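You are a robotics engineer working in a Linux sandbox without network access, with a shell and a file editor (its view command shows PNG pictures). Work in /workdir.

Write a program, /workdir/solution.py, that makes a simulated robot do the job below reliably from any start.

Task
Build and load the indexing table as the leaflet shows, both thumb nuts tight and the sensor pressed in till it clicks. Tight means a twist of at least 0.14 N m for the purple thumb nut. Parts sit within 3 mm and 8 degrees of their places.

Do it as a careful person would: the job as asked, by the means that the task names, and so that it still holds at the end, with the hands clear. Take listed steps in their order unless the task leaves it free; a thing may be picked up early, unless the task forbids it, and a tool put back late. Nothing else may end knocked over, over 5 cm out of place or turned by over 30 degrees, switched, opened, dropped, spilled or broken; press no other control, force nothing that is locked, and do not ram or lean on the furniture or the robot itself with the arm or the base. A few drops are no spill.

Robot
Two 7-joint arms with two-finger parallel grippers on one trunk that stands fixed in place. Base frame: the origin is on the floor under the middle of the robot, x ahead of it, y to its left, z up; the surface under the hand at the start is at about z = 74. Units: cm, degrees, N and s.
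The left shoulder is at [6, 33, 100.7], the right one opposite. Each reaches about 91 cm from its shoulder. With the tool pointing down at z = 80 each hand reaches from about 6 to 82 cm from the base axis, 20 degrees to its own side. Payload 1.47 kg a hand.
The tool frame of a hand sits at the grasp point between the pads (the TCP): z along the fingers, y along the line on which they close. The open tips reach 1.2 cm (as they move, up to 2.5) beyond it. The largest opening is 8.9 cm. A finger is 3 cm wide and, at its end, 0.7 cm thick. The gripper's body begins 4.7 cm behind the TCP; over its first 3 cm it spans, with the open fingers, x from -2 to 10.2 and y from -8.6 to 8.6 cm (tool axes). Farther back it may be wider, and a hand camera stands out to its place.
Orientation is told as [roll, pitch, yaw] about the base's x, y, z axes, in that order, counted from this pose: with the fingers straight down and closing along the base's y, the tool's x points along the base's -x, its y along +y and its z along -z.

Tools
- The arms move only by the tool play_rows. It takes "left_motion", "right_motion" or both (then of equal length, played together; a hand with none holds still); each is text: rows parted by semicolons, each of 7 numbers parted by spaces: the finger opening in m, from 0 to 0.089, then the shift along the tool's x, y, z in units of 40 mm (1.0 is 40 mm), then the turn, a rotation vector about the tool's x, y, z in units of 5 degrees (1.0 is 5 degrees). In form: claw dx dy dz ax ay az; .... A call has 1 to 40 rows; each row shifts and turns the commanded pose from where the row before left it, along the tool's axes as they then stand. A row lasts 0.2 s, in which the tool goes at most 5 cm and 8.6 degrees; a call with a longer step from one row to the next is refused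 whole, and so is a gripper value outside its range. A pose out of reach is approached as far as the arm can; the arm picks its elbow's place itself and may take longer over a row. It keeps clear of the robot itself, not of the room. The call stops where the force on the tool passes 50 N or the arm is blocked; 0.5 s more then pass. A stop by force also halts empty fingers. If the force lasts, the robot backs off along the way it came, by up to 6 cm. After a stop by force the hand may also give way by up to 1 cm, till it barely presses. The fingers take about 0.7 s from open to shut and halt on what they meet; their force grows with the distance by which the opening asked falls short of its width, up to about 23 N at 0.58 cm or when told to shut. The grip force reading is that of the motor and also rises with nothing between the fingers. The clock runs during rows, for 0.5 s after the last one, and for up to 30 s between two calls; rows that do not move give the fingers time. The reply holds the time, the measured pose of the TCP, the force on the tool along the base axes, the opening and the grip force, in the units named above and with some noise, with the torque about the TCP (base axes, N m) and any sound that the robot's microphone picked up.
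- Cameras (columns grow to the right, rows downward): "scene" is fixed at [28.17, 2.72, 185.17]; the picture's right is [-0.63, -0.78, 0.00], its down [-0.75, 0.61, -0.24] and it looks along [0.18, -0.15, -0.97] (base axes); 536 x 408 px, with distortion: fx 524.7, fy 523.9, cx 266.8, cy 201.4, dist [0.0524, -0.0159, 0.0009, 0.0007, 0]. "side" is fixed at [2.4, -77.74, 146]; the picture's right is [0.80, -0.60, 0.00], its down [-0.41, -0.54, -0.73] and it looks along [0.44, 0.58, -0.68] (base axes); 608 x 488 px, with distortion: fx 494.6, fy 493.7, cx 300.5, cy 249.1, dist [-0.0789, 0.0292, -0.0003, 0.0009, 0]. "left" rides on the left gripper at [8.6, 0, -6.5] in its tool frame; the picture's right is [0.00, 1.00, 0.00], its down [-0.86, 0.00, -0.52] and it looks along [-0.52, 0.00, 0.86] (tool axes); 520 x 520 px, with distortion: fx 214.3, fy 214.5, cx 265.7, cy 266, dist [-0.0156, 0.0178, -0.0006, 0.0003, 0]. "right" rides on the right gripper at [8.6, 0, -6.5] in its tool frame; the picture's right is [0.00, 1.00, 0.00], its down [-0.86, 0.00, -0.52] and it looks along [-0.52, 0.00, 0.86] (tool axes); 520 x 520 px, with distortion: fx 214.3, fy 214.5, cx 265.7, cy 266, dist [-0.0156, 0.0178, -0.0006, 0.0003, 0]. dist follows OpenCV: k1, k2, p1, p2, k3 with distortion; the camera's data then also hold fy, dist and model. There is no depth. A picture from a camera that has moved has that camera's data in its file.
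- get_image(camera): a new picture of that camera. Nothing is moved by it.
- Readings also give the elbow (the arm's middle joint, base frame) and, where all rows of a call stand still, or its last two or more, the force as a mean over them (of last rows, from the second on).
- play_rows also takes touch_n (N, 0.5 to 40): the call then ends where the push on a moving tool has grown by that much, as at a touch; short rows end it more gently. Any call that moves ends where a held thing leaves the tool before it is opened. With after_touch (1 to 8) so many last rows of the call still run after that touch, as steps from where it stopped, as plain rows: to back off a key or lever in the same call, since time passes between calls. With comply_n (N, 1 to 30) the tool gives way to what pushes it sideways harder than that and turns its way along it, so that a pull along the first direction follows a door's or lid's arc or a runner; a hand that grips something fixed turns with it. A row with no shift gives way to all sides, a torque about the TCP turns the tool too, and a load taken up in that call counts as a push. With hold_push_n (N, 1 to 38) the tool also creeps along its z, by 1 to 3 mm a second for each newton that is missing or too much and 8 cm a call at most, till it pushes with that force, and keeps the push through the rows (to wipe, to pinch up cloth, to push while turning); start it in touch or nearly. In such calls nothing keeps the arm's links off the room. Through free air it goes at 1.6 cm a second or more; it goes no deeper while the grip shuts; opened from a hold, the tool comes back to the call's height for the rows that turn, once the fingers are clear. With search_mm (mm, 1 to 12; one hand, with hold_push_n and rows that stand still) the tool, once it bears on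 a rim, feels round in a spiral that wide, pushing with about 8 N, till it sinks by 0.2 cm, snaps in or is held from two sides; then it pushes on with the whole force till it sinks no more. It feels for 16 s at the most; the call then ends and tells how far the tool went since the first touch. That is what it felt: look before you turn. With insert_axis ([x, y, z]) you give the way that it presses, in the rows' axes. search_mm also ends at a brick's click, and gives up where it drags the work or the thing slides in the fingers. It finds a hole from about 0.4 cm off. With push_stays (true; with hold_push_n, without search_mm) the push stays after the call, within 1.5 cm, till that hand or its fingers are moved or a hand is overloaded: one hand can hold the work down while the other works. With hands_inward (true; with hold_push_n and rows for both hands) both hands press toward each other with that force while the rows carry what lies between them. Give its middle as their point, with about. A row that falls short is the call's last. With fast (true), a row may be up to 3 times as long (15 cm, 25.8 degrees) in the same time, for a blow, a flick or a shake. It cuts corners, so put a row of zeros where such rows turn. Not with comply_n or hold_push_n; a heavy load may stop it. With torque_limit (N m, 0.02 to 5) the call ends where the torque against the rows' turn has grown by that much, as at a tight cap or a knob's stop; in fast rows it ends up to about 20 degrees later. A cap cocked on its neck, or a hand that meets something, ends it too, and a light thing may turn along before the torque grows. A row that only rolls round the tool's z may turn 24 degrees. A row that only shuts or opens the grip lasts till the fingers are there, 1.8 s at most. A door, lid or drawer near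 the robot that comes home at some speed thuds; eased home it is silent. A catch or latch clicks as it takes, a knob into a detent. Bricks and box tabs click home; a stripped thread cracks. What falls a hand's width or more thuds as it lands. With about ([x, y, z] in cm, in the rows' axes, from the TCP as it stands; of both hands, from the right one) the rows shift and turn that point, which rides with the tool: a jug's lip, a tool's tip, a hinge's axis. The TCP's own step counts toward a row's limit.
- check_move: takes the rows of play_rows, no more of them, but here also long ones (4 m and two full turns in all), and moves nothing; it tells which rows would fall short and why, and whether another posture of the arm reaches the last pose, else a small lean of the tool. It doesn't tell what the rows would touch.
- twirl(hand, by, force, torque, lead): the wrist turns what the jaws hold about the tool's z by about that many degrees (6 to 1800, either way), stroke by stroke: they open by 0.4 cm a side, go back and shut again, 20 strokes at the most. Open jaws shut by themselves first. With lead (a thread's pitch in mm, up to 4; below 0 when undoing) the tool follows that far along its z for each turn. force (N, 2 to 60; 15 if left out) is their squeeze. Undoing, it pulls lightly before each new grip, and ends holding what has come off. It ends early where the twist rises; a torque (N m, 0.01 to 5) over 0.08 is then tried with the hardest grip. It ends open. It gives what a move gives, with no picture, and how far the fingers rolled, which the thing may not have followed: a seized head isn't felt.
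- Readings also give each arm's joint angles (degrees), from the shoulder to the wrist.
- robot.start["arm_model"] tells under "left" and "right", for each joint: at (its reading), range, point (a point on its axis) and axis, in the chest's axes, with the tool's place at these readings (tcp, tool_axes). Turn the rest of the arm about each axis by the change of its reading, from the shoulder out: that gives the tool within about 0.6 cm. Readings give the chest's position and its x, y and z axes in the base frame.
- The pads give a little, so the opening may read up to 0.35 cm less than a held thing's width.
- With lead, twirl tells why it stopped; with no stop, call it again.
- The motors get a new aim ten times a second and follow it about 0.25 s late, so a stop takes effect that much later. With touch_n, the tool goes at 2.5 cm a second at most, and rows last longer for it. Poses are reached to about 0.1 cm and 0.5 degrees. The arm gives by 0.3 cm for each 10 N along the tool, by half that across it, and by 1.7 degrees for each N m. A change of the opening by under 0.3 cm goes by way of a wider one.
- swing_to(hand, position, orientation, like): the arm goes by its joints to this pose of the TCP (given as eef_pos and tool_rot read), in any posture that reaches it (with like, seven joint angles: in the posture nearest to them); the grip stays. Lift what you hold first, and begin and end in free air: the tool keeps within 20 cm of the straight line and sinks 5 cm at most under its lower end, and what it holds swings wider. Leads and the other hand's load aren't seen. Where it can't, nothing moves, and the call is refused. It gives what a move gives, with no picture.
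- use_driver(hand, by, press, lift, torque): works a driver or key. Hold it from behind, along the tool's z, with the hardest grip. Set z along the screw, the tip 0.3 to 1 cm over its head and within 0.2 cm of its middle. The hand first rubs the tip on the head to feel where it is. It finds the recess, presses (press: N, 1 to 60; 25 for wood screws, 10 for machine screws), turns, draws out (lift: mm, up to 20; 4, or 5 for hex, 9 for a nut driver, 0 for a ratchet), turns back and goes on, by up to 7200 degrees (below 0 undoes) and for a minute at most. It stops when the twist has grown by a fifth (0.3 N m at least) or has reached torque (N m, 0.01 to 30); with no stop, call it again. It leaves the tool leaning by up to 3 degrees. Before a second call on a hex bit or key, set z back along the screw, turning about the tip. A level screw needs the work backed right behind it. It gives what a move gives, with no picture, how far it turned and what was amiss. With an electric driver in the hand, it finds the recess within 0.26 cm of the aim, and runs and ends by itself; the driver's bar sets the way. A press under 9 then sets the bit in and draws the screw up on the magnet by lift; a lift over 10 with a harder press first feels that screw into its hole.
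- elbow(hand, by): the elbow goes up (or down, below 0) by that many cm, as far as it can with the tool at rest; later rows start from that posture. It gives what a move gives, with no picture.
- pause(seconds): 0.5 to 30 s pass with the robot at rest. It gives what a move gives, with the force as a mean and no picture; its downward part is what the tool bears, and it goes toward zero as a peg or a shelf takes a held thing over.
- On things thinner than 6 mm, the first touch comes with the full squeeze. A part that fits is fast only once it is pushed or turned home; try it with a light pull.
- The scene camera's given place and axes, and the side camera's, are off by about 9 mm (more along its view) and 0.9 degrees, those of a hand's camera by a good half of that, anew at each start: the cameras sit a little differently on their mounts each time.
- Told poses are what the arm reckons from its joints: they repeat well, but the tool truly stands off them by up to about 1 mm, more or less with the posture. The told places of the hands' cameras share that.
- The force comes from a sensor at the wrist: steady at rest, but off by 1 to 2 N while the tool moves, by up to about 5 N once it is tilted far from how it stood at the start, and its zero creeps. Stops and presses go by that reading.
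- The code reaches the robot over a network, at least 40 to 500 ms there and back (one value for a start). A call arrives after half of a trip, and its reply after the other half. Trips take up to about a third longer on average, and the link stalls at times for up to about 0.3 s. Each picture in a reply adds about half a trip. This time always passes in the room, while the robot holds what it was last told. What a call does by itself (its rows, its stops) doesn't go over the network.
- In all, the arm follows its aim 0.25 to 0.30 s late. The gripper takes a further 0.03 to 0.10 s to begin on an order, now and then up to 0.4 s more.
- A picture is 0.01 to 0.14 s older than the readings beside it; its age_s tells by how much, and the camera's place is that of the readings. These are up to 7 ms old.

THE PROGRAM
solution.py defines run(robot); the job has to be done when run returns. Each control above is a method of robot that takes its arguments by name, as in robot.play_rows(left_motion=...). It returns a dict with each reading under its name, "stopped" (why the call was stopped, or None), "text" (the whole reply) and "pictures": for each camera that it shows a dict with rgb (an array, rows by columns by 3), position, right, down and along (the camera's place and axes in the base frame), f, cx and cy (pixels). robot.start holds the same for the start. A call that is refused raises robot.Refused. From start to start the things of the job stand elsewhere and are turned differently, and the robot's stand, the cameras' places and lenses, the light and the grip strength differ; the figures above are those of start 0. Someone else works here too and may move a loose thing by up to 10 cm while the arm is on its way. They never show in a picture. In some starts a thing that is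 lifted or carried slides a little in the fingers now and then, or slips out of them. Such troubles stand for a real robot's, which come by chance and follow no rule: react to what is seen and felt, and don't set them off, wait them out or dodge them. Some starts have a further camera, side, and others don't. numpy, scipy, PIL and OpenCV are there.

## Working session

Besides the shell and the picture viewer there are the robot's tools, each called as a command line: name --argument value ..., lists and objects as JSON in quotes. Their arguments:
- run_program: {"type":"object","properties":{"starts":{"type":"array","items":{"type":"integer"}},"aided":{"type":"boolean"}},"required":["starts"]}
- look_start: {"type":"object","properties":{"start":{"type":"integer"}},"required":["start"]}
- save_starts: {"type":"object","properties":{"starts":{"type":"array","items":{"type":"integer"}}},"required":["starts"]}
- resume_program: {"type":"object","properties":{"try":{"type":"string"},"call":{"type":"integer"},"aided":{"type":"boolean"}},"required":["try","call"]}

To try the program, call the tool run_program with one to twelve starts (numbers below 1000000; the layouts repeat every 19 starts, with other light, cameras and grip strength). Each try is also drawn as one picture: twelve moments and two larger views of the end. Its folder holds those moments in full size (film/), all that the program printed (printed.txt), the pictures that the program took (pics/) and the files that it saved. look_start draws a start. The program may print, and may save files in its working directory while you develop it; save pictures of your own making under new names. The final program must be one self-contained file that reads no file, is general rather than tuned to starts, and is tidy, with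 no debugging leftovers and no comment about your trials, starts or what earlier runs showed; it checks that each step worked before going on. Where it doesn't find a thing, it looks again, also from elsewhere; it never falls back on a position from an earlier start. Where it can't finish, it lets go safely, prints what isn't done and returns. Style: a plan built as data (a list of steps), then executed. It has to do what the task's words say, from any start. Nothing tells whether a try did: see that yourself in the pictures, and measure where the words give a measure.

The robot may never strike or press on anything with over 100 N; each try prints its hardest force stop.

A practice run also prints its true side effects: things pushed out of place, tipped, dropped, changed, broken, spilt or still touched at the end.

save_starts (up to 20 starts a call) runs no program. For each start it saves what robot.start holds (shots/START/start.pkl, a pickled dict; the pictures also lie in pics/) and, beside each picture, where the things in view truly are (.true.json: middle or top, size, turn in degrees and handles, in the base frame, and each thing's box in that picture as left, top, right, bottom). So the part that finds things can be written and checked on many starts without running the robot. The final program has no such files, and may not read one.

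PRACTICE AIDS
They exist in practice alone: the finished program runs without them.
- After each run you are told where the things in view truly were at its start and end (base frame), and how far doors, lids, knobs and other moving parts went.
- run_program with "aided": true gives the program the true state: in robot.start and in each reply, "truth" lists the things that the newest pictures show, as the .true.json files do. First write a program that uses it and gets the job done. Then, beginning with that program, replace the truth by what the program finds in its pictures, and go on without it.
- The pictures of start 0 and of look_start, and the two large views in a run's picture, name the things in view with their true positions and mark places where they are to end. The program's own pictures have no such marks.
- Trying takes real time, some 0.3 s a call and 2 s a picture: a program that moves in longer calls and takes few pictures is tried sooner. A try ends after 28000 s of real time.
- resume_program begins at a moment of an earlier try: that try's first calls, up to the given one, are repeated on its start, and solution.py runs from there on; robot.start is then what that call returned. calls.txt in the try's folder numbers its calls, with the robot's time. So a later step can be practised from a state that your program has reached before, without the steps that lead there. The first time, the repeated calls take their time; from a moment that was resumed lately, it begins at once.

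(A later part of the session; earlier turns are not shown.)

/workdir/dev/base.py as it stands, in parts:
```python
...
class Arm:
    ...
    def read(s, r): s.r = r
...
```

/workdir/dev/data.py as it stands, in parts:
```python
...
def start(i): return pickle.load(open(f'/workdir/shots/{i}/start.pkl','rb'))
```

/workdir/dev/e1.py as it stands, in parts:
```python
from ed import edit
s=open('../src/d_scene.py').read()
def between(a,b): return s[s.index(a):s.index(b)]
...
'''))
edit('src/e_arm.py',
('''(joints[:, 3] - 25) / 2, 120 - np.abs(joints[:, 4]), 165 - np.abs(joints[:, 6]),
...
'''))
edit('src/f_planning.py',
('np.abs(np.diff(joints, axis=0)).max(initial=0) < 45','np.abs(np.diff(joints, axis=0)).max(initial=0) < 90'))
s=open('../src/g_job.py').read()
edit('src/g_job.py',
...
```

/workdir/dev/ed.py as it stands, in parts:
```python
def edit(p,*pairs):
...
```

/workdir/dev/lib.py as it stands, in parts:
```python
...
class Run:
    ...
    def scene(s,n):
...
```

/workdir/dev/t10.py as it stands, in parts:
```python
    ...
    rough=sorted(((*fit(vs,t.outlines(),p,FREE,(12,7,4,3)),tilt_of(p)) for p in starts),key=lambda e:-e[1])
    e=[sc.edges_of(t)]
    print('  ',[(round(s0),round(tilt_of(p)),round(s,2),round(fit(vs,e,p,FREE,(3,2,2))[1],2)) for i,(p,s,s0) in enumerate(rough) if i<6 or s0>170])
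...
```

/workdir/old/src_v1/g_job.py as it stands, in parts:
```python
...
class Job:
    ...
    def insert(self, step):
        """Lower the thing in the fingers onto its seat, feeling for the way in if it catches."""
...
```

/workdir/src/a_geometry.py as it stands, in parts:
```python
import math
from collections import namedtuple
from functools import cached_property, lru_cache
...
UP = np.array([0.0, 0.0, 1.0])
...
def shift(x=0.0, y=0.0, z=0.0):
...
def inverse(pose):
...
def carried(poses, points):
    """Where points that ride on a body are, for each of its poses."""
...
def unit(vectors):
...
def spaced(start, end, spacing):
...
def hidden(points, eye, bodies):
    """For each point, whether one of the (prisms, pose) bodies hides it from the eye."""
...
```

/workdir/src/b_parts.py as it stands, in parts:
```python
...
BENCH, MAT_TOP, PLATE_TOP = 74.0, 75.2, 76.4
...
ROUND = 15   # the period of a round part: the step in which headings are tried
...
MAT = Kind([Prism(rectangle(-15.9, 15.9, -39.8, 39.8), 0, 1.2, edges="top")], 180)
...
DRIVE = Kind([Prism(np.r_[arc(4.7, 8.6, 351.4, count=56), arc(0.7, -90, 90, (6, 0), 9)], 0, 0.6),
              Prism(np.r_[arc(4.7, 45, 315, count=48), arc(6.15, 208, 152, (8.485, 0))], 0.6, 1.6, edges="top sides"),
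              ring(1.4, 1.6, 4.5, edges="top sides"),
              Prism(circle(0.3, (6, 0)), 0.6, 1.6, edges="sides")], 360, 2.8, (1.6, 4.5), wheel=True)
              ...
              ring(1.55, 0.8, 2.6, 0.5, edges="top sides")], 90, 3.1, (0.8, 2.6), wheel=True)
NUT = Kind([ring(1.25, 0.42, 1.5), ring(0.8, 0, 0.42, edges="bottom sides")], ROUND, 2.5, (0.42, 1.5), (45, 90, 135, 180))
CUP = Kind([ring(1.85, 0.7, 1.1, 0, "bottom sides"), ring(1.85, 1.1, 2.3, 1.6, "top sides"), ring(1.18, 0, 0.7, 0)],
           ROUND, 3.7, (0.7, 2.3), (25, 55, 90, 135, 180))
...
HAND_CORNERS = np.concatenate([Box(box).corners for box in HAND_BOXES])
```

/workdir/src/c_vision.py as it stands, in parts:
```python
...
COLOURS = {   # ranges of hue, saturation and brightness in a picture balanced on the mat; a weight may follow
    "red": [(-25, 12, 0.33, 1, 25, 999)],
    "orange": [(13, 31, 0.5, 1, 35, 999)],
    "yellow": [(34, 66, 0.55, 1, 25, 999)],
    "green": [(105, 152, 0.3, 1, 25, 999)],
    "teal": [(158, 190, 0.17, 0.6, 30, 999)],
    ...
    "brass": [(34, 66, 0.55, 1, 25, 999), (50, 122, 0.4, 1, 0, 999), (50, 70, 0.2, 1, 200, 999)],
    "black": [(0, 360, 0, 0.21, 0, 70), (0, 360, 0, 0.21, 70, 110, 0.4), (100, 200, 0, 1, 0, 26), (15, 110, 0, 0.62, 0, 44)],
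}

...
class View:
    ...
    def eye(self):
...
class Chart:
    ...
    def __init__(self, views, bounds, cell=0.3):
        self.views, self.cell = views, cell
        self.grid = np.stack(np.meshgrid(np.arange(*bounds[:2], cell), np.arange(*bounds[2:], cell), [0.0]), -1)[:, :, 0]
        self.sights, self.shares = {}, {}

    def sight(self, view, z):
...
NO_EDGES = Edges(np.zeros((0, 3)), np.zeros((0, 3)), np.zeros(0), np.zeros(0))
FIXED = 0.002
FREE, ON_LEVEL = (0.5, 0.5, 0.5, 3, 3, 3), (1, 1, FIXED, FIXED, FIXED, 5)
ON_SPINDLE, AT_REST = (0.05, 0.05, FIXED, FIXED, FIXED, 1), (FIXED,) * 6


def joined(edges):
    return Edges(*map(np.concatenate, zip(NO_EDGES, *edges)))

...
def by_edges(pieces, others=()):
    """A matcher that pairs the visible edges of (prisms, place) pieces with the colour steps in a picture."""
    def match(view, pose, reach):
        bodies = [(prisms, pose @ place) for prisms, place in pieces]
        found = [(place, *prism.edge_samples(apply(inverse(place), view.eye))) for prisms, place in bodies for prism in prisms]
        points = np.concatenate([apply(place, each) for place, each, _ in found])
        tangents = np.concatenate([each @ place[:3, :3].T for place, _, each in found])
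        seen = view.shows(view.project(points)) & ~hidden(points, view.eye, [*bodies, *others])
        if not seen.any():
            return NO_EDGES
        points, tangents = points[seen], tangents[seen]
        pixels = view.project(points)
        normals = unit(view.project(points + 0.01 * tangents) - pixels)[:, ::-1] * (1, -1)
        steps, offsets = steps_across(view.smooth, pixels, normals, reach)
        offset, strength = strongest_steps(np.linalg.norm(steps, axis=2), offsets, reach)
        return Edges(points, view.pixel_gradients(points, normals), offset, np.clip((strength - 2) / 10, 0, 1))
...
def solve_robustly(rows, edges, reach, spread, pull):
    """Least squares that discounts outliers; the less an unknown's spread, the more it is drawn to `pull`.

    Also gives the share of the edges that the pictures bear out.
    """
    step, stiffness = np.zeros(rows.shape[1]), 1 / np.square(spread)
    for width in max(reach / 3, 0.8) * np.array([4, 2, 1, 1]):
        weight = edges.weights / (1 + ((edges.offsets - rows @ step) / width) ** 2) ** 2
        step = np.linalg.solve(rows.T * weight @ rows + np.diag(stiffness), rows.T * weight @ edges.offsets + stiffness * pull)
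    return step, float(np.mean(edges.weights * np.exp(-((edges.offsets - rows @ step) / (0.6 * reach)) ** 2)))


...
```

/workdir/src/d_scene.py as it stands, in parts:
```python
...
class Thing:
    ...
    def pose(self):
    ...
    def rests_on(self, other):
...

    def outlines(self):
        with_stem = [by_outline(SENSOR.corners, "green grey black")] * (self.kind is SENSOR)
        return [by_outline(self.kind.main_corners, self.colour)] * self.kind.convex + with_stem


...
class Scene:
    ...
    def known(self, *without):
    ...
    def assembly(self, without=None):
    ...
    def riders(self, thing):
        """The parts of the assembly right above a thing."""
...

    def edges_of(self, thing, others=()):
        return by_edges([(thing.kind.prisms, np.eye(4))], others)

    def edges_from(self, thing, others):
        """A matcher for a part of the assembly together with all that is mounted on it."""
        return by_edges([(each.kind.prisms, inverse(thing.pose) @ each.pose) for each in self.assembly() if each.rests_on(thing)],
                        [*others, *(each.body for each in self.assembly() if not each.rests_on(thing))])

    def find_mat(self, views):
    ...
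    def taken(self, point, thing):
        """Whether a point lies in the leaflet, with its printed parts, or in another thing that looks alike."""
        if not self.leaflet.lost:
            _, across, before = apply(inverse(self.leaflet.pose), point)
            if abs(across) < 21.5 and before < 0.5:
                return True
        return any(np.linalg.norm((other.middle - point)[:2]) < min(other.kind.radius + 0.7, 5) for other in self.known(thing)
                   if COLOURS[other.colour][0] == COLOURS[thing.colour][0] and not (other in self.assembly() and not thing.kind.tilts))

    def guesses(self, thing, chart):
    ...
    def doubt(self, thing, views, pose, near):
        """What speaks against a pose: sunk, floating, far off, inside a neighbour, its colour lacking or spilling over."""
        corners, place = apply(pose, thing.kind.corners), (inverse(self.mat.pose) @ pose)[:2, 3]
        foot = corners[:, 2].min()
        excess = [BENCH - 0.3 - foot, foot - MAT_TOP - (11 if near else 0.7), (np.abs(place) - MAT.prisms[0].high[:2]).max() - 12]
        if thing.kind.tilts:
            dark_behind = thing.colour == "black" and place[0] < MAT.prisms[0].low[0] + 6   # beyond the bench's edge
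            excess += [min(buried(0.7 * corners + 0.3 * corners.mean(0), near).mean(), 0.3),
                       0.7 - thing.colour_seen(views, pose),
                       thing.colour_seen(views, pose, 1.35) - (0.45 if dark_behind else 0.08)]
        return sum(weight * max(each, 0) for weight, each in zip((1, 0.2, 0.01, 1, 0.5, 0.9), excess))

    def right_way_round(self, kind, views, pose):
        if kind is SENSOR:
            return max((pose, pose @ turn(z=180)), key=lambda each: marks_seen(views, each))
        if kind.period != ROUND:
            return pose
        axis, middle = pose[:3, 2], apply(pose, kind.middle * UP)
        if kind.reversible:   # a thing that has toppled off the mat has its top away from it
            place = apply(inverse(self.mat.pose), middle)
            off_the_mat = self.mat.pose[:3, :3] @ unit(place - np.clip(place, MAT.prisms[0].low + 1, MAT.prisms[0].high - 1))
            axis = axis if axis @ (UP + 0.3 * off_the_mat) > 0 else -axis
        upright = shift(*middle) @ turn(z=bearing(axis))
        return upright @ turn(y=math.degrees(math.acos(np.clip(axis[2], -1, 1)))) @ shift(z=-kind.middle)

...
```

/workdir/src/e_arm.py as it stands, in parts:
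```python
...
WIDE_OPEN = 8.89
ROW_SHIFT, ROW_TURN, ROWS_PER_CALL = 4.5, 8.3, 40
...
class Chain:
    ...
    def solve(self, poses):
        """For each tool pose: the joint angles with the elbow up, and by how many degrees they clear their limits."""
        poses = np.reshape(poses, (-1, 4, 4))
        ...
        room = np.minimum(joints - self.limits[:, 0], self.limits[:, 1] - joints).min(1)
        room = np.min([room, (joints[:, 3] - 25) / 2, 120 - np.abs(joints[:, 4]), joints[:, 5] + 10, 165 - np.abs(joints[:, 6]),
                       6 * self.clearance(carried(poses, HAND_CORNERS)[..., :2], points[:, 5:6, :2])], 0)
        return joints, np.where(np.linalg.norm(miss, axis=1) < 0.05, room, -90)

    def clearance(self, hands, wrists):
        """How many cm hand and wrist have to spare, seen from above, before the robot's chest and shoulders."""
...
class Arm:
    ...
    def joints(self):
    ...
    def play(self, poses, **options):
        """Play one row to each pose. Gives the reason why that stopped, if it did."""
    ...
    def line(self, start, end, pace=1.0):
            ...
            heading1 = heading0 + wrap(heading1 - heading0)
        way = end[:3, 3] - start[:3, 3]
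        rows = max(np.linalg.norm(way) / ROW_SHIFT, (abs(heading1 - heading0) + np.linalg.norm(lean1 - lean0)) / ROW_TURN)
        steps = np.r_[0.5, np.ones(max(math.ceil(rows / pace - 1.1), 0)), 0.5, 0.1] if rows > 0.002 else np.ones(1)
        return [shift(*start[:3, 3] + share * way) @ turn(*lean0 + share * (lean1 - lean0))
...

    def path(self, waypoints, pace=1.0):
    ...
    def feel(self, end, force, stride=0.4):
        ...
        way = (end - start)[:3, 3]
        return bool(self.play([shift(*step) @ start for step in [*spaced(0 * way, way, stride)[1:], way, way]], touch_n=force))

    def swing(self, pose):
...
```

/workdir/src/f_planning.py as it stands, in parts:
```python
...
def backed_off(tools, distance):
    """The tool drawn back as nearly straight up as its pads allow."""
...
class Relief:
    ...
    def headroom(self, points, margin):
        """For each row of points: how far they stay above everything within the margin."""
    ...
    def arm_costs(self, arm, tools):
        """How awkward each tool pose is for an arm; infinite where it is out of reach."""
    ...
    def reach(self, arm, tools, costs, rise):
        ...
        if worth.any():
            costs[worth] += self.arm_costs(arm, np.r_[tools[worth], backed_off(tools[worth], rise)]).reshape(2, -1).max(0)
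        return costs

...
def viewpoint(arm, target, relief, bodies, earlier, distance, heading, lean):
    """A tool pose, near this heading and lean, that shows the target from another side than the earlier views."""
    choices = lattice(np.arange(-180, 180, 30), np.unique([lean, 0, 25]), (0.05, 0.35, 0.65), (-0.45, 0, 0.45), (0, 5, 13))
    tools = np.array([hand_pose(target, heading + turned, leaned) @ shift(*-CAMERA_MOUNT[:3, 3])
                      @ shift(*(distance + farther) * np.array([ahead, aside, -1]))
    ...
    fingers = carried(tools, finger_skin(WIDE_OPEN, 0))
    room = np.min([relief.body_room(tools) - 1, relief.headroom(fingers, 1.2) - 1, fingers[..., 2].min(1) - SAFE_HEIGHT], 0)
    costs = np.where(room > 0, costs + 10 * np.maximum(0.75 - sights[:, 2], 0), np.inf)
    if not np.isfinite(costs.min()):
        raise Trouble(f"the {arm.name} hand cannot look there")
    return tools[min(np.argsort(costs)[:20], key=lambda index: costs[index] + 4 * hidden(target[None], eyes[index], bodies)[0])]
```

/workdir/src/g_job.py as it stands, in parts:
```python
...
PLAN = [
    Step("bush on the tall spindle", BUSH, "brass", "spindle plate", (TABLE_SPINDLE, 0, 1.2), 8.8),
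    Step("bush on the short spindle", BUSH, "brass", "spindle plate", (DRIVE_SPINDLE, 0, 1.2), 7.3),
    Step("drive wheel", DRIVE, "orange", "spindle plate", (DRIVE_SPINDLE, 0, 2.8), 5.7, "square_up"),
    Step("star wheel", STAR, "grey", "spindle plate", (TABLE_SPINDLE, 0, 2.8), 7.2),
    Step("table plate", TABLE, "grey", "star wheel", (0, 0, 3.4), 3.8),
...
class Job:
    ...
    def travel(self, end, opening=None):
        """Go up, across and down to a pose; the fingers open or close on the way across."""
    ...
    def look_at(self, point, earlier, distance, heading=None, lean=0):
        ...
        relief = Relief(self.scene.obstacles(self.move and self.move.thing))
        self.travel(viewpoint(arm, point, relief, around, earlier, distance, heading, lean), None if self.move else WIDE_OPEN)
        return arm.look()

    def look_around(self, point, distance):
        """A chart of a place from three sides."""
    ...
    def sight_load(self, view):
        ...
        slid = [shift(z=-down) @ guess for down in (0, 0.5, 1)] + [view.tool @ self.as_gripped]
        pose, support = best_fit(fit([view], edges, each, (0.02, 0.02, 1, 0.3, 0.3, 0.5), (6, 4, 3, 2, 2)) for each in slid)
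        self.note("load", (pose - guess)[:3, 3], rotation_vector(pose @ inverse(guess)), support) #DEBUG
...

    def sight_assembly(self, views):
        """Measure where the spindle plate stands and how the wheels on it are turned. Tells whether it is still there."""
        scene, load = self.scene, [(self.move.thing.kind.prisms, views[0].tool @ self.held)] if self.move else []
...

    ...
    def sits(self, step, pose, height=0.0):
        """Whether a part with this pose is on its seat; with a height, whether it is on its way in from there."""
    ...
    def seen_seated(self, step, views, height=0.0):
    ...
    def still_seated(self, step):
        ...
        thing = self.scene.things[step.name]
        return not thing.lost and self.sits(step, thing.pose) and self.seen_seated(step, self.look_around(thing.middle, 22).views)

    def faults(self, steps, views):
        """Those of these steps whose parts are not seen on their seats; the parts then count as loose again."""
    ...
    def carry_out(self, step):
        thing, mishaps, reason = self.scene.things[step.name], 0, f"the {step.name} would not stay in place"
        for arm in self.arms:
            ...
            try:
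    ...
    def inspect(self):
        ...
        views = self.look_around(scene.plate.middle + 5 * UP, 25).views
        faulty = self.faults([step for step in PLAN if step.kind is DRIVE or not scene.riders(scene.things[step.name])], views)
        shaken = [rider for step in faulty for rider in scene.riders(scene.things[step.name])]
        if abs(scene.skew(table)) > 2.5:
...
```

```bash
cd /workdir && python - <<'E'
import sys,re; sys.path.insert(0,'dev')
from ed import edit
edit('src/a_geometry.py',('import math\n','''"""Build and load the indexing table.

The job is the list PLAN. For each step a hand's camera measures the part against a model of its shape,
a hold and an arm are chosen, and the part is lowered onto its seat by touch and then checked by sight.
"""
import math
'''))
edit('src/b_parts.py',('''edges="bottom sides")], ROUND, 2.5,''','''edges="bottom sides")],
           ROUND, 2.5,'''))
edit('src/c_vision.py',('''(0, 360, 0, 0.21, 70, 110, 0.4), (100''','''(0, 360, 0, 0.21, 70, 110, 0.4),
              (100'''),
('''        self.grid = np.stack(np.meshgrid(np.arange(*bounds[:2], cell), np.arange(*bounds[2:], cell), [0.0]), -1)[:, :, 0]
''','''        xs, ys = np.arange(*bounds[:2], cell), np.arange(*bounds[2:], cell)
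        self.grid = np.stack(np.meshgrid(xs, ys, [0.0]), -1)[:, :, 0]
'''),
('''view.eye))) for prisms, place in bodies for prism in prisms]''','''view.eye)))
                 for prisms, place in bodies for prism in prisms]'''),
('''        step = np.linalg.solve(rows.T * weight @ rows + np.diag(stiffness), rows.T * weight @ edges.offsets + stiffness * pull)
''','''        step = np.linalg.solve(weighted @ rows + np.diag(stiffness), weighted @ edges.offsets + stiffness * pull)
'''),('''        weight = edges.weights / (1 + ((edges.offsets - rows @ step) / width) ** 2) ** 2
''','''        weighted = rows.T * (edges.weights / (1 + ((edges.offsets - rows @ step) / width) ** 2) ** 2)
'''))
edit('src/d_scene.py',('''    def edges_of(self, thing, others=()):
        return by_edges([(thing.kind.prisms, np.eye(4))], others)

''',''),('''    def outlines(self):
''','''    def edges(self, others=()):
        return by_edges([(self.kind.prisms, np.eye(4))], others)

    def outlines(self):
'''),
('''        return by_edges([(each.kind.prisms, inverse(thing.pose) @ each.pose) for each in self.assembly() if each.rests_on(thing)],
                        [*others, *(each.body for each in self.assembly() if not each.rests_on(thing))])
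''','''        group = [each for each in self.assembly() if each.rests_on(thing)]
        return by_edges([(each.kind.prisms, inverse(thing.pose) @ each.pose) for each in group],
                        [*others, *(each.body for each in self.assembly() if each not in group)])
'''),
('''        return any(np.linalg.norm((other.middle - point)[:2]) < min(other.kind.radius + 0.7, 5) for other in self.known(thing)
                   if COLOURS[other.colour][0] == COLOURS[thing.colour][0] and not (other in self.assembly() and not thing.kind.tilts))
''','''        alike = [other for other in self.known(thing) if COLOURS[other.colour][0] == COLOURS[thing.colour][0]]
        return any(np.linalg.norm((other.middle - point)[:2]) < min(other.kind.radius + 0.7, 5)
                   for other in alike if thing.kind.tilts or other not in self.assembly())
'''),
('''"""What speaks against a pose: sunk, floating, far off, inside a neighbour, its colour lacking or spilling over."""''','''"""What speaks against a pose: sunk, floating, far off, in a neighbour, colour lacking or spilling over."""'''),
('''        foot = corners[:, 2].min()
        excess = [BENCH - 0.3 - foot, foot - MAT_TOP - (11 if near else 0.7), (np.abs(place) - MAT.prisms[0].high[:2]).max() - 12]
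''','''        foot, off_the_mat = corners[:, 2].min(), (np.abs(place) - MAT.prisms[0].high[:2]).max()
        excess = [BENCH - 0.3 - foot, foot - MAT_TOP - (11 if near else 0.7), off_the_mat - 12]
'''),
('''            off_the_mat = self.mat.pose[:3, :3] @ unit(place - np.clip(place, MAT.prisms[0].low + 1, MAT.prisms[0].high - 1))
            axis = axis if axis @ (UP + 0.3 * off_the_mat) > 0 else -axis
''','''            away = unit(place - np.clip(place, MAT.prisms[0].low + 1, MAT.prisms[0].high - 1))
            axis = axis if axis @ (UP + 0.3 * self.mat.pose[:3, :3] @ away) > 0 else -axis
'''))
edit('src/e_arm.py',('''        room = np.min([room, (joints[:, 3] - 25) / 2, 120 - np.abs(joints[:, 4]), joints[:, 5] + 10, 165 - np.abs(joints[:, 6]),
                       6 * self.clearance(carried(poses, HAND_CORNERS)[..., :2], points[:, 5:6, :2])], 0)
''','''        elbow, forearm, bend, roll = joints[:, 3:].T
        room = np.min([room, (elbow - 25) / 2, 120 - np.abs(forearm), bend + 10, 165 - np.abs(roll),
                       6 * self.clearance(carried(poses, HAND_CORNERS)[..., :2], points[:, 5:6, :2])], 0)
'''),
('''        way = end[:3, 3] - start[:3, 3]
        rows = max(np.linalg.norm(way) / ROW_SHIFT, (abs(heading1 - heading0) + np.linalg.norm(lean1 - lean0)) / ROW_TURN)
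''','''        way, angle = end[:3, 3] - start[:3, 3], abs(heading1 - heading0) + np.linalg.norm(lean1 - lean0)
        rows = max(np.linalg.norm(way) / ROW_SHIFT, angle / ROW_TURN)
'''),
('''        return bool(self.play([shift(*step) @ start for step in [*spaced(0 * way, way, stride)[1:], way, way]], touch_n=force))
''','''        steps = [*spaced(0 * way, way, stride)[1:], way, way]
        return bool(self.play([shift(*step) @ start for step in steps], touch_n=force))
'''))
edit('src/f_planning.py',('''            costs[worth] += self.arm_costs(arm, np.r_[tools[worth], backed_off(tools[worth], rise)]).reshape(2, -1).max(0)
''','''            low_and_high = np.r_[tools[worth], backed_off(tools[worth], rise)]
            costs[worth] += self.arm_costs(arm, low_and_high).reshape(2, -1).max(0)
'''),
('''np.unique([lean, 0, 25]), (0.05, 0.35, 0.65), (-0.45''','''np.unique([lean, 0, 25]),
                      (0.05, 0.35, 0.65), (-0.45'''),
('''relief.headroom(fingers, 1.2) - 1, fingers''','''relief.headroom(fingers, 1.2) - 1,
                   fingers'''),
('''    return tools[min(np.argsort(costs)[:20], key=lambda index: costs[index] + 4 * hidden(target[None], eyes[index], bodies)[0])]''',
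'''    best = np.argsort(costs)[:20]
    return tools[min(best, key=lambda index: costs[index] + 4 * hidden(target[None], eyes[index], bodies)[0])]'''))
edit('src/g_job.py',('''        self.travel(viewpoint(arm, point, relief, around, earlier, distance, heading, lean), None if self.move else WIDE_OPEN)
''','''        tool = viewpoint(arm, point, relief, around, earlier, distance, heading, lean)
        self.travel(tool, None if self.move else WIDE_OPEN)
'''),
('''(0.02, 0.02, 1, 0.3, 0.3, 0.5), (6, 4, 3, 2, 2)) for each in slid)''','''IN_THE_FINGERS, (6, 4, 3, 2, 2)) for each in slid)'''),
('''"""Measure where the spindle plate stands and how the wheels on it are turned. Tells whether it is still there."""''','''"""Measure where the spindle plate stands and how its wheels are turned. Tells whether it is still there."""'''),
('''        return not thing.lost and self.sits(step, thing.pose) and self.seen_seated(step, self.look_around(thing.middle, 22).views)
''','''        return (not thing.lost and self.sits(step, thing.pose)
                and self.seen_seated(step, self.look_around(thing.middle, 22).views))
'''),
('''        faulty = self.faults([step for step in PLAN if step.kind is DRIVE or not scene.riders(scene.things[step.name])], views)
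''','''        showing = [step for step in PLAN if step.kind is DRIVE or not scene.riders(scene.things[step.name])]
        faulty = self.faults(showing, views)
'''),
('''        thing, mishaps, reason = self.scene.things[step.name], 0, f"the''','''        mishaps, reason = 0, f"the'''))
edit('src/c_vision.py',('''FIXED = 0.002
FREE, ON_LEVEL = (0.5, 0.5, 0.5, 3, 3, 3), (1, 1, FIXED, FIXED, FIXED, 5)
ON_SPINDLE, AT_REST = (0.05, 0.05, FIXED, FIXED, FIXED, 1), (FIXED,) * 6
''','''FIXED = 0.002
FREE = (0.5, 0.5, 0.5, 3, 3, 3)
ON_LEVEL = (1, 1, FIXED, FIXED, FIXED, 5)
ON_SPINDLE = (0.05, 0.05, FIXED, FIXED, FIXED, 1)
IN_THE_FINGERS = (0.02, 0.02, 1, 0.3, 0.3, 0.5)
AT_REST = (FIXED,) * 6
'''))
for f in ('src/d_scene.py','src/g_job.py'):
    s=open(f).read()
    s=re.sub(r'self(?:\.scene)?\.edges_of\(([\w.]+)(?:, |(?=\)))',r'\1.edges(',s); open(f,'w').write(s)
E
grep -n "edges_of\|\.edges(" src/*.py | cut -c1-170; ./build.sh final; awk 'length>120' solution.py; sed -i 's/sc\.edges_of(t)/t.edges()/' dev/t10.py; cd dev;  export OMP_NUM_THREADS=1 OPENBLAS_NUM_THREADS=1; python t10.py | grep guess; timeout 300 python p1.py 2 150 | cut -c1-200; cd ..; ./build.sh dev
```

```text
src/d_scene.py:111:            self.mat.place, _ = fit(views, [self.mat.edges()], guess, ON_LEVEL, (8, 5, 3, 2))
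src/d_scene.py:119:        fits = [fit(views, [self.leaflet.edges()], shift(z=BENCH) @ guess @ turn(y=-LEAFLET_SLOPE),
src/d_scene.py:161:        outlines, edges = thing.outlines(), [self.edges_from(thing, []) if kind is PLATE else thing.edges(near)]
src/d_scene.py:242:        edges = [self.plate.edges()]
src/d_scene.py:252:        poses, _ = calibrate(views, [thing.edges() for thing in level], [thing.pose for thing in level], (3, 2, 2, 2))
src/g_job.py:170:        edges = [thing.edges(around)]
src/g_job.py:213:        edges = thing.edges([other.body for other in self.scene.assembly(thing)])
src/g_job.py:243:        edges = [thing.edges([other.body for other in self.scene.known(thing)])]
1795 solution.py
(111, 112, 113) guess [ 32.65 -60.29  75.  ] -> [ 32.71 -60.24  75.41] 177 0.71
(114, 115, 116) guess [ 32.65 -60.29  75.  ] -> [ 32.73 -60.24  75.44] 178 0.71
(117, 118, 119) guess [ 32.65 -60.29  75.  ] -> [ 32.75 -60.19  75.47] 179 0.72
(120, 121, 122) guess [ 32.65 -60.29  75.  ] -> [ 32.71 -60.21  75.45] 178 0.71
20 [ 0  3 10  7]
1852 solution.py
```

run_program --starts '[62,64,65,67,68,69,70,71,73,74]'

```text
start 62: the program ran to its end; ended at 1492 s after 451 calls; force stops 0; side effects: none; picture: runs/021_start62/film.png
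truly, at the start (base frame, cm): spindle plate middle [49.1, 0.0, 80.2], turned 97.0 degrees; brass bush middle [40.4, 27.2, 76.0], turned 4.0 degrees; brass bush middle [34.8, -10.4, 76.0], turned 8.0 degrees; orange drive wheel middle [52.4, 35.7, 77.4], turned -144.0 degrees; white star wheel middle [32.8, 39.0, 77.3], turned 12.0 degrees; round table plate middle [47.9, -34.4, 76.5], turned 18.0 degrees; blue nest cup middle [29.0, -2.0, 76.3], turned 179.0 degrees; blue nest cup middle [34.5, -36.6, 76.3], turned -107.0 degrees; blue nest cup middle [25.3, -24.8, 76.3], turned -3.0 degrees; blue nest cup middle [26.7, -15.3, 76.3], turned 85.0 degrees; red test slug middle [30.6, -27.4, 76.4], turned -117.0 degrees; black test slug middle [37.8, -20.1, 76.4], turned -103.0 degrees; yellow test slug middle [34.1, -1.5, 76.4], turned -167.0 degrees; purple thumb nut middle [28.6, -7.4, 75.9], turned 40.0 degrees; purple thumb nut middle [30.9, 27.7, 75.9], turned 86.0 degrees; green-headed sensor middle [43.2, -17.8, 79.8], turned 53.0 degrees
truly, at the end (base frame, cm): spindle plate middle [49.1, 0.0, 80.2], turned 97.0 degrees; brass bush middle [49.3, -2.4, 77.2], turned 122.0 degrees; brass bush middle [48.3, 6.1, 77.2], turned 143.0 degrees; orange drive wheel middle [48.2, 7.1, 80.2], turned 97.0 degrees; white star wheel middle [49.4, -2.3, 80.1], turned 98.0 degrees; round table plate middle [49.4, -2.3, 82.7], turned 7.0 degrees; blue nest cup middle [53.6, -1.8, 82.6], turned 141.0 degrees; blue nest cup middle [50.0, -6.5, 82.6], turned -78.0 degrees; blue nest cup middle [45.3, -2.8, 82.6], turned -49.0 degrees; blue nest cup middle [48.9, 1.8, 82.6], turned -148.0 degrees; red test slug middle [50.0, -6.4, 83.8], turned 61.0 degrees; black test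 slug middle [53.6, -1.9, 83.8], turned -114.0 degrees; yellow test slug middle [45.3, -2.8, 83.8], turned -73.0 degrees; purple thumb nut middle [48.3, 6.1, 83.3], turned 126.0 degrees; purple thumb nut middle [49.4, -2.4, 84.8], turned -89.0 degrees; green-headed sensor middle [50.3, -11.0, 81.0], turned 98.0 degrees
The indexing table is built and loaded.
140 pictures 1925 s

start 64: the program ran to its end; ended at 1880 s after 596 calls; force stops 0; side effects: none; picture: runs/021_start64/film.png
truly, at the start (base frame, cm): spindle plate middle [52.3, -6.4, 80.2], turned -90.0 degrees; brass bush middle [65.7, -18.0, 75.0], turned 89.0 degrees; brass bush middle [67.2, 12.8, 74.8], turned 163.0 degrees; orange drive wheel middle [59.3, 29.3, 77.4], turned 69.0 degrees; white star wheel middle [38.4, 30.5, 77.3], turned -100.0 degrees; round table plate middle [64.2, -40.8, 76.5], turned -82.0 degrees; blue nest cup middle [39.0, 3.5, 76.3], turned -164.0 degrees; blue nest cup middle [43.1, -48.4, 75.4], turned 115.0 degrees; blue nest cup middle [43.6, -34.2, 76.3], turned -81.0 degrees; blue nest cup middle [36.6, -23.0, 76.3], turned -147.0 degrees; red test slug middle [37.7, -42.5, 76.4], turned 171.0 degrees; black test slug middle [51.6, -26.2, 76.4], turned -118.0 degrees; yellow test slug middle [33.5, -16.1, 76.4], turned -144.0 degrees; purple thumb nut middle [66.9, -1.2, 74.7], turned -83.0 degrees; purple thumb nut middle [66.1, 17.5, 74.7], turned -39.0 degrees; green-headed sensor middle [68.7, -23.5, 76.8], turned 93.0 degrees
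truly, at the end (base frame, cm): spindle plate middle [52.3, -6.4, 80.2], turned -90.0 degrees; brass bush middle [52.3, -12.4, 77.2], turned 170.0 degrees; brass bush middle [52.3, -3.9, 77.2], turned 18.0 degrees; orange drive wheel middle [52.3, -13.4, 80.2], turned -90.0 degrees; white star wheel middle [52.3, -4.0, 80.1], turned 90.0 degrees; round table plate middle [52.3, -4.0, 82.7], turned -90.0 degrees; blue nest cup middle [48.1, -4.0, 82.6], turned 78.0 degrees; blue nest cup middle [52.3, 0.2, 82.6], turned 124.0 degrees; blue nest cup middle [56.5, -3.9, 82.6], turned 168.0 degrees; blue nest cup middle [52.3, -8.2, 82.6], turned 164.0 degrees; red test slug middle [52.3, 0.3, 83.8], turned -19.0 degrees; black test slug middle [48.2, -3.9, 83.8], turned -104.0 degrees; yellow test slug middle [56.6, -3.9, 83.8], turned 80.0 degrees; purple thumb nut middle [52.3, -12.5, 83.3], turned 141.0 degrees; purple thumb nut middle [52.3, -4.0, 84.8], turned -75.0 degrees; green-headed sensor middle [52.5, 4.7, 81.0], turned -90.0 degrees
Mishap with the bush on the short spindle: the bush on the short spindle has moved.
The indexing table is built and loaded.
177 pictures 2165 s

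start 65: the program ran to its end; ended at 1568 s after 467 calls; force stops 0; side effects: none; picture: runs/021_start65/film.png
truly, at the start (base frame, cm): spindle plate middle [46.2, -5.9, 80.2], turned 174.0 degrees; brass bush middle [67.0, -2.5, 74.8], turned 179.0 degrees; brass bush middle [33.2, 9.6, 76.0], turned 61.0 degrees; orange drive wheel middle [59.5, 24.4, 77.4], turned 53.0 degrees; white star wheel middle [39.7, 32.2, 77.3], turned -7.0 degrees; round table plate middle [65.6, -38.3, 76.3], turned 40.0 degrees; blue nest cup middle [64.2, -26.0, 76.3], turned -91.0 degrees; blue nest cup middle [35.8, -48.2, 75.6], turned -171.0 degrees; blue nest cup middle [47.4, -43.3, 76.3], turned -118.0 degrees; blue nest cup middle [46.3, -25.0, 76.3], turned 177.0 degrees; red test slug middle [34.8, -31.6, 76.4], turned 140.0 degrees; black test slug middle [49.3, -32.5, 76.4], turned 73.0 degrees; yellow test slug middle [55.2, 9.5, 76.4], turned 149.0 degrees; purple thumb nut middle [49.2, 30.1, 75.9], turned -128.0 degrees; purple thumb nut middle [42.9, 7.0, 75.9], turned 164.0 degrees; green-headed sensor middle [38.2, -24.1, 79.8], turned 86.0 degrees
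truly, at the end (base frame, cm): spindle plate middle [46.2, -5.9, 80.2], turned 174.0 degrees; brass bush middle [40.2, -5.4, 77.2], turned 7.0 degrees; brass bush middle [48.6, -6.2, 77.2], turned 61.0 degrees; orange drive wheel middle [39.1, -5.2, 80.2], turned 174.0 degrees; white star wheel middle [48.6, -6.2, 80.1], turned 85.0 degrees; round table plate middle [48.6, -6.2, 82.7], turned 173.0 degrees; blue nest cup middle [49.1, -2.1, 82.6], turned 131.0 degrees; blue nest cup middle [48.1, -10.4, 82.6], turned 13.0 degrees; blue nest cup middle [52.8, -6.7, 82.6], turned 150.0 degrees; blue nest cup middle [44.4, -5.7, 82.6], turned -14.0 degrees; red test slug middle [52.8, -6.7, 83.8], turned -172.0 degrees; black test slug middle [49.1, -2.1, 83.8], turned -80.0 degrees; yellow test slug middle [48.1, -10.4, 83.8], turned -9.0 degrees; purple thumb nut middle [40.1, -5.3, 83.3], turned -69.0 degrees; purple thumb nut middle [48.6, -6.2, 84.8], turned -140.0 degrees; green-headed sensor middle [57.2, -7.2, 81.0], turned 174.0 degrees
Mishap with the bush on the short spindle: a part slipped out of the fingers.
The indexing table is built and loaded.
144 pictures 1943 s

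start 67: the program ran to its end; ended at 1638 s after 481 calls; force stops 0; side effects: none; picture: runs/021_start67/film.png
truly, at the start (base frame, cm): spindle plate middle [52.8, -7.3, 80.2], turned -90.0 degrees; brass bush middle [37.5, 7.0, 76.0], turned 30.0 degrees; brass bush middle [42.1, 17.1, 76.0], turned 87.0 degrees; orange drive wheel middle [55.5, 24.7, 77.4], turned -75.0 degrees; white star wheel middle [38.4, 28.5, 77.3], turned -97.0 degrees; round table plate middle [60.3, -39.5, 76.5], turned -57.0 degrees; blue nest cup middle [64.0, -8.3, 76.3], turned -64.0 degrees; blue nest cup middle [54.1, -26.5, 76.3], turned -30.0 degrees; blue nest cup middle [36.9, -12.6, 76.3], turned 6.0 degrees; blue nest cup middle [34.6, -27.3, 76.3], turned 57.0 degrees; red test slug middle [35.6, -49.7, 75.2], turned -169.0 degrees; black test slug middle [34.9, -40.8, 76.4], turned -12.0 degrees; yellow test slug middle [38.7, -1.7, 76.4], turned -29.0 degrees; purple thumb nut middle [51.1, 10.8, 75.9], turned -34.0 degrees; purple thumb nut middle [65.9, 0.7, 75.2], turned 43.0 degrees; green-headed sensor middle [64.4, -16.0, 79.8], turned 48.0 degrees
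truly, at the end (base frame, cm): spindle plate middle [52.9, -7.3, 80.2], turned -90.0 degrees; brass bush middle [52.8, -13.4, 77.2], turned -92.0 degrees; brass bush middle [52.9, -4.8, 77.2], turned 90.0 degrees; orange drive wheel middle [52.9, -14.4, 80.2], turned -86.0 degrees; white star wheel middle [52.9, -4.8, 80.1], turned 179.0 degrees; round table plate middle [52.9, -4.8, 82.7], turned 179.0 degrees; blue nest cup middle [57.2, -4.9, 82.6], turned 161.0 degrees; blue nest cup middle [52.8, -9.0, 82.6], turned 0.0 degrees; blue nest cup middle [53.0, -0.6, 82.6], turned -122.0 degrees; blue nest cup middle [48.8, -4.8, 82.6], turned 115.0 degrees; red test slug middle [53.1, -0.5, 83.8], turned -2.0 degrees; black test slug middle [48.8, -4.8, 83.8], turned 83.0 degrees; yellow test slug middle [57.2, -4.9, 83.8], turned -92.0 degrees; purple thumb nut middle [52.9, -4.9, 84.8], turned -63.0 degrees; purple thumb nut middle [52.8, -13.4, 83.3], turned 163.0 degrees; green-headed sensor middle [53.1, 3.8, 81.0], turned -91.0 degrees
Mishap with the bush on the tall spindle: a part slipped out of the fingers.
The indexing table is built and loaded.
152 pictures 2063 s

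start 68: the program ran to its end; ended at 1899 s after 551 calls; force stops 0; side effects: none; picture: runs/021_start68/film.png
truly, at the start (base frame, cm): spindle plate middle [42.3, -4.8, 80.2], turned -89.0 degrees; brass bush middle [36.4, 16.4, 76.0], turned -128.0 degrees; brass bush middle [41.7, 17.5, 76.0], turned -125.0 degrees; orange drive wheel middle [48.2, 32.7, 77.4], turned 1.0 degrees; white star wheel middle [28.9, 26.6, 77.3], turned 95.0 degrees; round table plate middle [48.5, -34.6, 76.5], turned -65.0 degrees; blue nest cup middle [24.3, -16.2, 76.3], turned -123.0 degrees; blue nest cup middle [27.0, -30.6, 76.3], turned -141.0 degrees; blue nest cup middle [33.9, -47.1, 75.5], turned 94.0 degrees; blue nest cup middle [30.6, -9.0, 76.3], turned 119.0 degrees; red test slug middle [23.8, -23.6, 76.4], turned -10.0 degrees; black test slug middle [27.3, -48.4, 75.5], turned -173.0 degrees; yellow test slug middle [24.3, 6.3, 76.4], turned 19.0 degrees; purple thumb nut middle [29.9, 10.3, 75.9], turned -77.0 degrees; purple thumb nut middle [31.5, 1.6, 75.9], turned -20.0 degrees; green-headed sensor middle [59.3, -19.1, 75.6], turned 85.0 degrees
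truly, at the end (base frame, cm): spindle plate middle [42.3, -4.9, 80.2], turned -89.0 degrees; brass bush middle [42.3, -2.5, 77.2], turned 174.0 degrees; brass bush middle [42.4, -10.9, 77.2], turned 159.0 degrees; orange drive wheel middle [42.4, -12.0, 80.2], turned -89.0 degrees; white star wheel middle [42.3, -2.5, 80.1], turned 1.0 degrees; round table plate middle [42.3, -2.5, 82.7], turned -179.0 degrees; blue nest cup middle [42.4, -6.8, 82.6], turned -166.0 degrees; blue nest cup middle [46.5, -2.5, 82.6], turned 38.0 degrees; blue nest cup middle [42.2, 1.7, 82.6], turned 94.0 degrees; blue nest cup middle [38.1, -2.6, 82.6], turned 85.0 degrees; red test slug middle [42.2, 1.6, 83.8], turned 79.0 degrees; black test slug middle [38.1, -2.7, 83.8], turned 26.0 degrees; yellow test slug middle [46.5, -2.5, 83.8], turned 36.0 degrees; purple thumb nut middle [42.3, -2.5, 84.8], turned -117.0 degrees; purple thumb nut middle [42.4, -11.0, 83.3], turned 78.0 degrees; green-headed sensor middle [42.3, 6.2, 81.0], turned -89.0 degrees
Mishap with the star wheel: a part slipped out of the fingers.
Mishap with the red slug: a part slipped out of the fingers.
The indexing table is built and loaded.
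167 pictures 2167 s

start 69: the program ran to its end; ended at 1634 s after 485 calls; force stops 0; side effects: none; picture: runs/021_start69/film.png
truly, at the start (base frame, cm): spindle plate middle [47.3, -11.4, 80.2], turned -90.0 degrees; brass bush middle [33.8, -14.1, 76.0], turned 127.0 degrees; brass bush middle [36.9, -8.1, 76.0], turned 123.0 degrees; orange drive wheel middle [39.4, 10.6, 77.4], turned -131.0 degrees; white star wheel middle [36.9, 26.0, 77.3], turned -80.0 degrees; round table plate middle [56.6, -46.6, 76.5], turned 119.0 degrees; blue nest cup middle [36.1, -47.4, 76.3], turned 51.0 degrees; blue nest cup middle [37.8, -36.3, 76.3], turned 123.0 degrees; blue nest cup middle [61.3, -21.3, 75.1], turned 120.0 degrees; blue nest cup middle [32.6, -54.5, 75.1], turned -114.0 degrees; red test slug middle [41.0, -54.2, 75.2], turned 171.0 degrees; black test slug middle [31.9, -30.3, 76.4], turned -70.0 degrees; yellow test slug middle [58.2, -14.4, 76.4], turned -84.0 degrees; purple thumb nut middle [60.9, 1.1, 75.2], turned 90.0 degrees; purple thumb nut middle [32.8, -1.8, 75.9], turned -18.0 degrees; green-headed sensor middle [53.1, -33.0, 79.8], turned 25.0 degrees
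truly, at the end (base frame, cm): spindle plate middle [47.3, -11.4, 80.2], turned -90.0 degrees; brass bush middle [47.4, -9.0, 77.2], turned 65.0 degrees; brass bush middle [47.3, -17.5, 77.2], turned -42.0 degrees; orange drive wheel middle [47.3, -18.5, 80.2], turned -91.0 degrees; white star wheel middle [47.4, -9.0, 80.1], turned -1.0 degrees; round table plate middle [47.3, -9.0, 82.7], turned 91.0 degrees; blue nest cup middle [51.6, -8.9, 82.6], turned 84.0 degrees; blue nest cup middle [47.5, -13.2, 82.6], turned 53.0 degrees; blue nest cup middle [43.2, -9.1, 82.6], turned 0.0 degrees; blue nest cup middle [47.2, -4.7, 82.6], turned -137.0 degrees; red test slug middle [47.2, -4.7, 83.8], turned -71.0 degrees; black test slug middle [43.2, -9.1, 83.8], turned -41.0 degrees; yellow test slug middle [51.6, -8.9, 83.8], turned -88.0 degrees; purple thumb nut middle [47.3, -17.5, 83.3], turned -105.0 degrees; purple thumb nut middle [47.3, -9.0, 84.8], turned 76.0 degrees; green-headed sensor middle [47.5, -0.3, 81.0], turned -90.0 degrees
Mishap with the cup by the sensor: the cup by the sensor has moved.
The indexing table is built and loaded.
153 pictures 1989 s

start 70: the program ran to its end; ended at 1710 s after 492 calls; force stops 0; side effects: none; picture: runs/021_start70/film.png
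truly, at the start (base frame, cm): spindle plate middle [47.8, -2.1, 80.2], turned -91.0 degrees; brass bush middle [58.5, 16.8, 76.0], turned -117.0 degrees; brass bush middle [58.6, -4.6, 76.0], turned 148.0 degrees; orange drive wheel middle [53.7, 26.2, 77.4], turned -100.0 degrees; white star wheel middle [33.3, 29.6, 77.3], turned 100.0 degrees; round table plate middle [55.2, -35.4, 76.5], turned 102.0 degrees; blue nest cup middle [36.5, -20.6, 76.3], turned -57.0 degrees; blue nest cup middle [32.1, -40.9, 76.3], turned 52.0 degrees; blue nest cup middle [39.0, -40.4, 76.3], turned 118.0 degrees; blue nest cup middle [61.0, -16.3, 75.5], turned 162.0 degrees; red test slug middle [54.5, -18.9, 76.4], turned 20.0 degrees; black test slug middle [28.9, -27.8, 76.4], turned -178.0 degrees; yellow test slug middle [32.2, 11.9, 76.4], turned 74.0 degrees; purple thumb nut middle [47.1, 15.8, 75.9], turned 80.0 degrees; purple thumb nut middle [33.5, 0.0, 75.9], turned 29.0 degrees; green-headed sensor middle [32.4, 4.8, 79.8], turned -116.0 degrees
truly, at the end (base frame, cm): spindle plate middle [47.8, -2.1, 80.2], turned -91.0 degrees; brass bush middle [47.6, -8.2, 77.2], turned -38.0 degrees; brass bush middle [47.9, 0.3, 77.2], turned 49.0 degrees; orange drive wheel middle [47.7, -9.2, 80.2], turned -86.0 degrees; white star wheel middle [47.9, 0.3, 80.1], turned -2.0 degrees; round table plate middle [47.9, 0.3, 82.7], turned 89.0 degrees; blue nest cup middle [47.9, -3.9, 82.6], turned -64.0 degrees; blue nest cup middle [52.1, 0.2, 82.6], turned 101.0 degrees; blue nest cup middle [47.9, 4.4, 82.6], turned -124.0 degrees; blue nest cup middle [43.7, 0.2, 82.6], turned 11.0 degrees; red test slug middle [47.9, 4.4, 83.8], turned -156.0 degrees; black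 test slug middle [43.8, 0.2, 83.8], turned -176.0 degrees; yellow test slug middle [52.1, 0.1, 83.8], turned 23.0 degrees; purple thumb nut middle [47.9, 0.3, 84.8], turned 105.0 degrees; purple thumb nut middle [47.7, -8.2, 83.3], turned 172.0 degrees; green-headed sensor middle [48.3, 9.0, 81.0], turned -91.0 degrees
Mishap with the sensor: a part slipped out of the fingers.
The indexing table is built and loaded.
154 pictures 2142 s

start 71: the program ran to its end; ended at 1810 s after 500 calls; force stops 0; side effects: none; picture: runs/021_start71/film.png
truly, at the start (base frame, cm): spindle plate middle [52.2, -13.2, 80.2], turned -89.0 degrees; brass bush middle [66.2, -16.4, 75.0], turned 93.0 degrees; brass bush middle [40.0, -7.4, 76.0], turned -94.0 degrees; orange drive wheel middle [58.8, 25.0, 77.4], turned 177.0 degrees; white star wheel middle [43.1, 18.7, 77.3], turned -54.0 degrees; round table plate middle [65.1, -45.0, 76.5], turned -97.0 degrees; blue nest cup middle [53.9, -51.7, 76.3], turned 176.0 degrees; blue nest cup middle [36.7, -40.5, 76.3], turned -179.0 degrees; blue nest cup middle [36.0, -19.7, 76.3], turned 86.0 degrees; blue nest cup middle [34.2, -12.1, 76.3], turned -122.0 degrees; red test slug middle [36.5, -50.8, 76.4], turned 29.0 degrees; black test slug middle [37.8, -34.5, 76.4], turned -9.0 degrees; yellow test slug middle [35.1, -26.3, 76.4], turned -148.0 degrees; purple thumb nut middle [41.0, -17.8, 75.9], turned -150.0 degrees; purple thumb nut middle [63.4, -9.2, 75.9], turned 137.0 degrees; green-headed sensor middle [67.8, -2.2, 78.2], turned 93.0 degrees
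truly, at the end (base frame, cm): spindle plate middle [52.2, -13.2, 80.2], turned -89.0 degrees; brass bush middle [52.3, -19.4, 77.2], turned -4.0 degrees; brass bush middle [52.2, -10.8, 77.2], turned 66.0 degrees; orange drive wheel middle [52.4, -20.4, 80.2], turned -89.0 degrees; white star wheel middle [52.2, -10.8, 80.1], turned -179.0 degrees; round table plate middle [52.2, -10.8, 82.7], turned -88.0 degrees; blue nest cup middle [52.1, -6.6, 82.6], turned 116.0 degrees; blue nest cup middle [56.5, -10.6, 82.6], turned 139.0 degrees; blue nest cup middle [48.1, -11.0, 82.6], turned 19.0 degrees; blue nest cup middle [52.4, -15.0, 82.6], turned -113.0 degrees; red test slug middle [52.1, -6.6, 83.8], turned -138.0 degrees; black test slug middle [48.1, -11.0, 83.8], turned -64.0 degrees; yellow test slug middle [56.5, -10.6, 83.8], turned 154.0 degrees; purple thumb nut middle [52.2, -10.8, 84.8], turned -56.0 degrees; purple thumb nut middle [52.3, -19.3, 83.3], turned -58.0 degrees; green-headed sensor middle [52.2, -2.1, 81.0], turned -89.0 degrees
The indexing table is built and loaded.
155 pictures 2122 s

start 73: the program ran to its end; ended at 1667 s after 478 calls; force stops 0; side effects: none; picture: runs/021_start73/film.png
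truly, at the start (base frame, cm): spindle plate middle [47.7, -19.2, 80.2], turned -90.0 degrees; brass bush middle [61.0, -25.2, 74.8], turned 150.0 degrees; brass bush middle [61.7, -0.9, 75.0], turned 89.0 degrees; orange drive wheel middle [53.7, 12.8, 77.4], turned -154.0 degrees; white star wheel middle [39.1, 17.8, 77.3], turned 163.0 degrees; round table plate middle [53.8, -52.2, 76.5], turned 98.0 degrees; blue nest cup middle [58.0, -38.2, 76.3], turned 0.0 degrees; blue nest cup middle [58.5, -32.2, 76.3], turned -91.0 degrees; blue nest cup middle [34.7, -48.1, 76.3], turned 30.0 degrees; blue nest cup middle [34.5, -24.2, 76.3], turned 173.0 degrees; red test slug middle [37.2, -38.6, 76.4], turned -9.0 degrees; black test slug middle [31.5, -30.0, 76.4], turned 107.0 degrees; yellow test slug middle [28.6, -18.0, 76.4], turned 173.0 degrees; purple thumb nut middle [59.7, -9.6, 75.9], turned -35.0 degrees; purple thumb nut middle [37.6, -0.7, 75.9], turned -30.0 degrees; green-headed sensor middle [47.5, -42.2, 79.8], turned 77.0 degrees
truly, at the end (base frame, cm): spindle plate middle [47.7, -19.2, 80.2], turned -90.0 degrees; brass bush middle [47.7, -16.8, 77.2], turned -144.0 degrees; brass bush middle [47.6, -25.3, 77.2], turned 58.0 degrees; orange drive wheel middle [47.6, -26.4, 80.2], turned -91.0 degrees; white star wheel middle [47.8, -16.8, 80.1], turned -1.0 degrees; round table plate middle [47.8, -16.8, 82.7], turned 90.0 degrees; blue nest cup middle [47.8, -21.0, 82.6], turned -13.0 degrees; blue nest cup middle [43.6, -16.8, 82.6], turned -78.0 degrees; blue nest cup middle [47.7, -12.6, 82.6], turned -161.0 degrees; blue nest cup middle [52.0, -16.8, 82.6], turned 47.0 degrees; red test slug middle [47.7, -12.6, 83.8], turned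 -1.0 degrees; black test slug middle [43.7, -16.8, 83.8], turned 2.0 degrees; yellow test slug middle [52.0, -16.9, 83.8], turned 33.0 degrees; purple thumb nut middle [47.7, -16.8, 84.8], turned -89.0 degrees; purple thumb nut middle [47.6, -25.3, 83.3], turned 61.0 degrees; green-headed sensor middle [47.9, -8.1, 81.0], turned -90.0 degrees
The indexing table is built and loaded.
148 pictures 1991 s

start 74: the program ran to its end; ended at 1556 s after 447 calls; force stops 0; side effects: none; picture: runs/021_start74/film.png
truly, at the start (base frame, cm): spindle plate middle [46.9, 1.4, 80.2], turned -90.0 degrees; brass bush middle [34.9, -0.3, 76.0], turned -161.0 degrees; brass bush middle [29.8, 1.2, 76.0], turned -143.0 degrees; orange drive wheel middle [55.0, 28.7, 77.4], turned 12.0 degrees; white star wheel middle [33.6, 35.9, 77.3], turned 30.0 degrees; round table plate middle [57.7, -35.6, 76.5], turned 60.0 degrees; blue nest cup middle [56.7, -20.5, 76.3], turned 163.0 degrees; blue nest cup middle [37.4, -38.8, 76.3], turned 64.0 degrees; blue nest cup middle [31.9, -8.8, 76.3], turned -110.0 degrees; blue nest cup middle [36.4, -20.1, 76.3], turned -157.0 degrees; red test slug middle [27.6, -30.5, 76.4], turned -81.0 degrees; black test slug middle [46.7, -21.6, 76.4], turned -151.0 degrees; yellow test slug middle [60.5, -14.5, 75.7], turned 123.0 degrees; purple thumb nut middle [31.4, 7.8, 75.9], turned -61.0 degrees; purple thumb nut middle [28.8, 25.0, 75.9], turned 36.0 degrees; green-headed sensor middle [45.0, -43.8, 75.1], turned -138.0 degrees
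truly, at the end (base frame, cm): spindle plate middle [46.9, 1.4, 80.2], turned -90.0 degrees; brass bush middle [46.9, 3.8, 77.2], turned 140.0 degrees; brass bush middle [46.9, -4.6, 77.2], turned -71.0 degrees; orange drive wheel middle [46.9, -5.7, 80.2], turned -91.0 degrees; white star wheel middle [46.9, 3.8, 80.1], turned 0.0 degrees; round table plate middle [46.9, 3.9, 82.7], turned -89.0 degrees; blue nest cup middle [51.1, 4.0, 82.6], turned -1.0 degrees; blue nest cup middle [46.8, 8.1, 82.6], turned -140.0 degrees; blue nest cup middle [47.0, -0.3, 82.6], turned -110.0 degrees; blue nest cup middle [42.7, 3.8, 82.6], turned 140.0 degrees; red test slug middle [46.8, 8.1, 83.8], turned 56.0 degrees; black test slug middle [42.7, 3.8, 83.8], turned 53.0 degrees; yellow test slug middle [51.2, 4.0, 83.8], turned 122.0 degrees; purple thumb nut middle [46.9, 3.8, 84.8], turned 4.0 degrees; purple thumb nut middle [46.9, -4.7, 83.3], turned -102.0 degrees; green-headed sensor middle [47.0, 12.5, 81.0], turned -90.0 degrees
The indexing table is built and loaded.
140 pictures 1911 s
```

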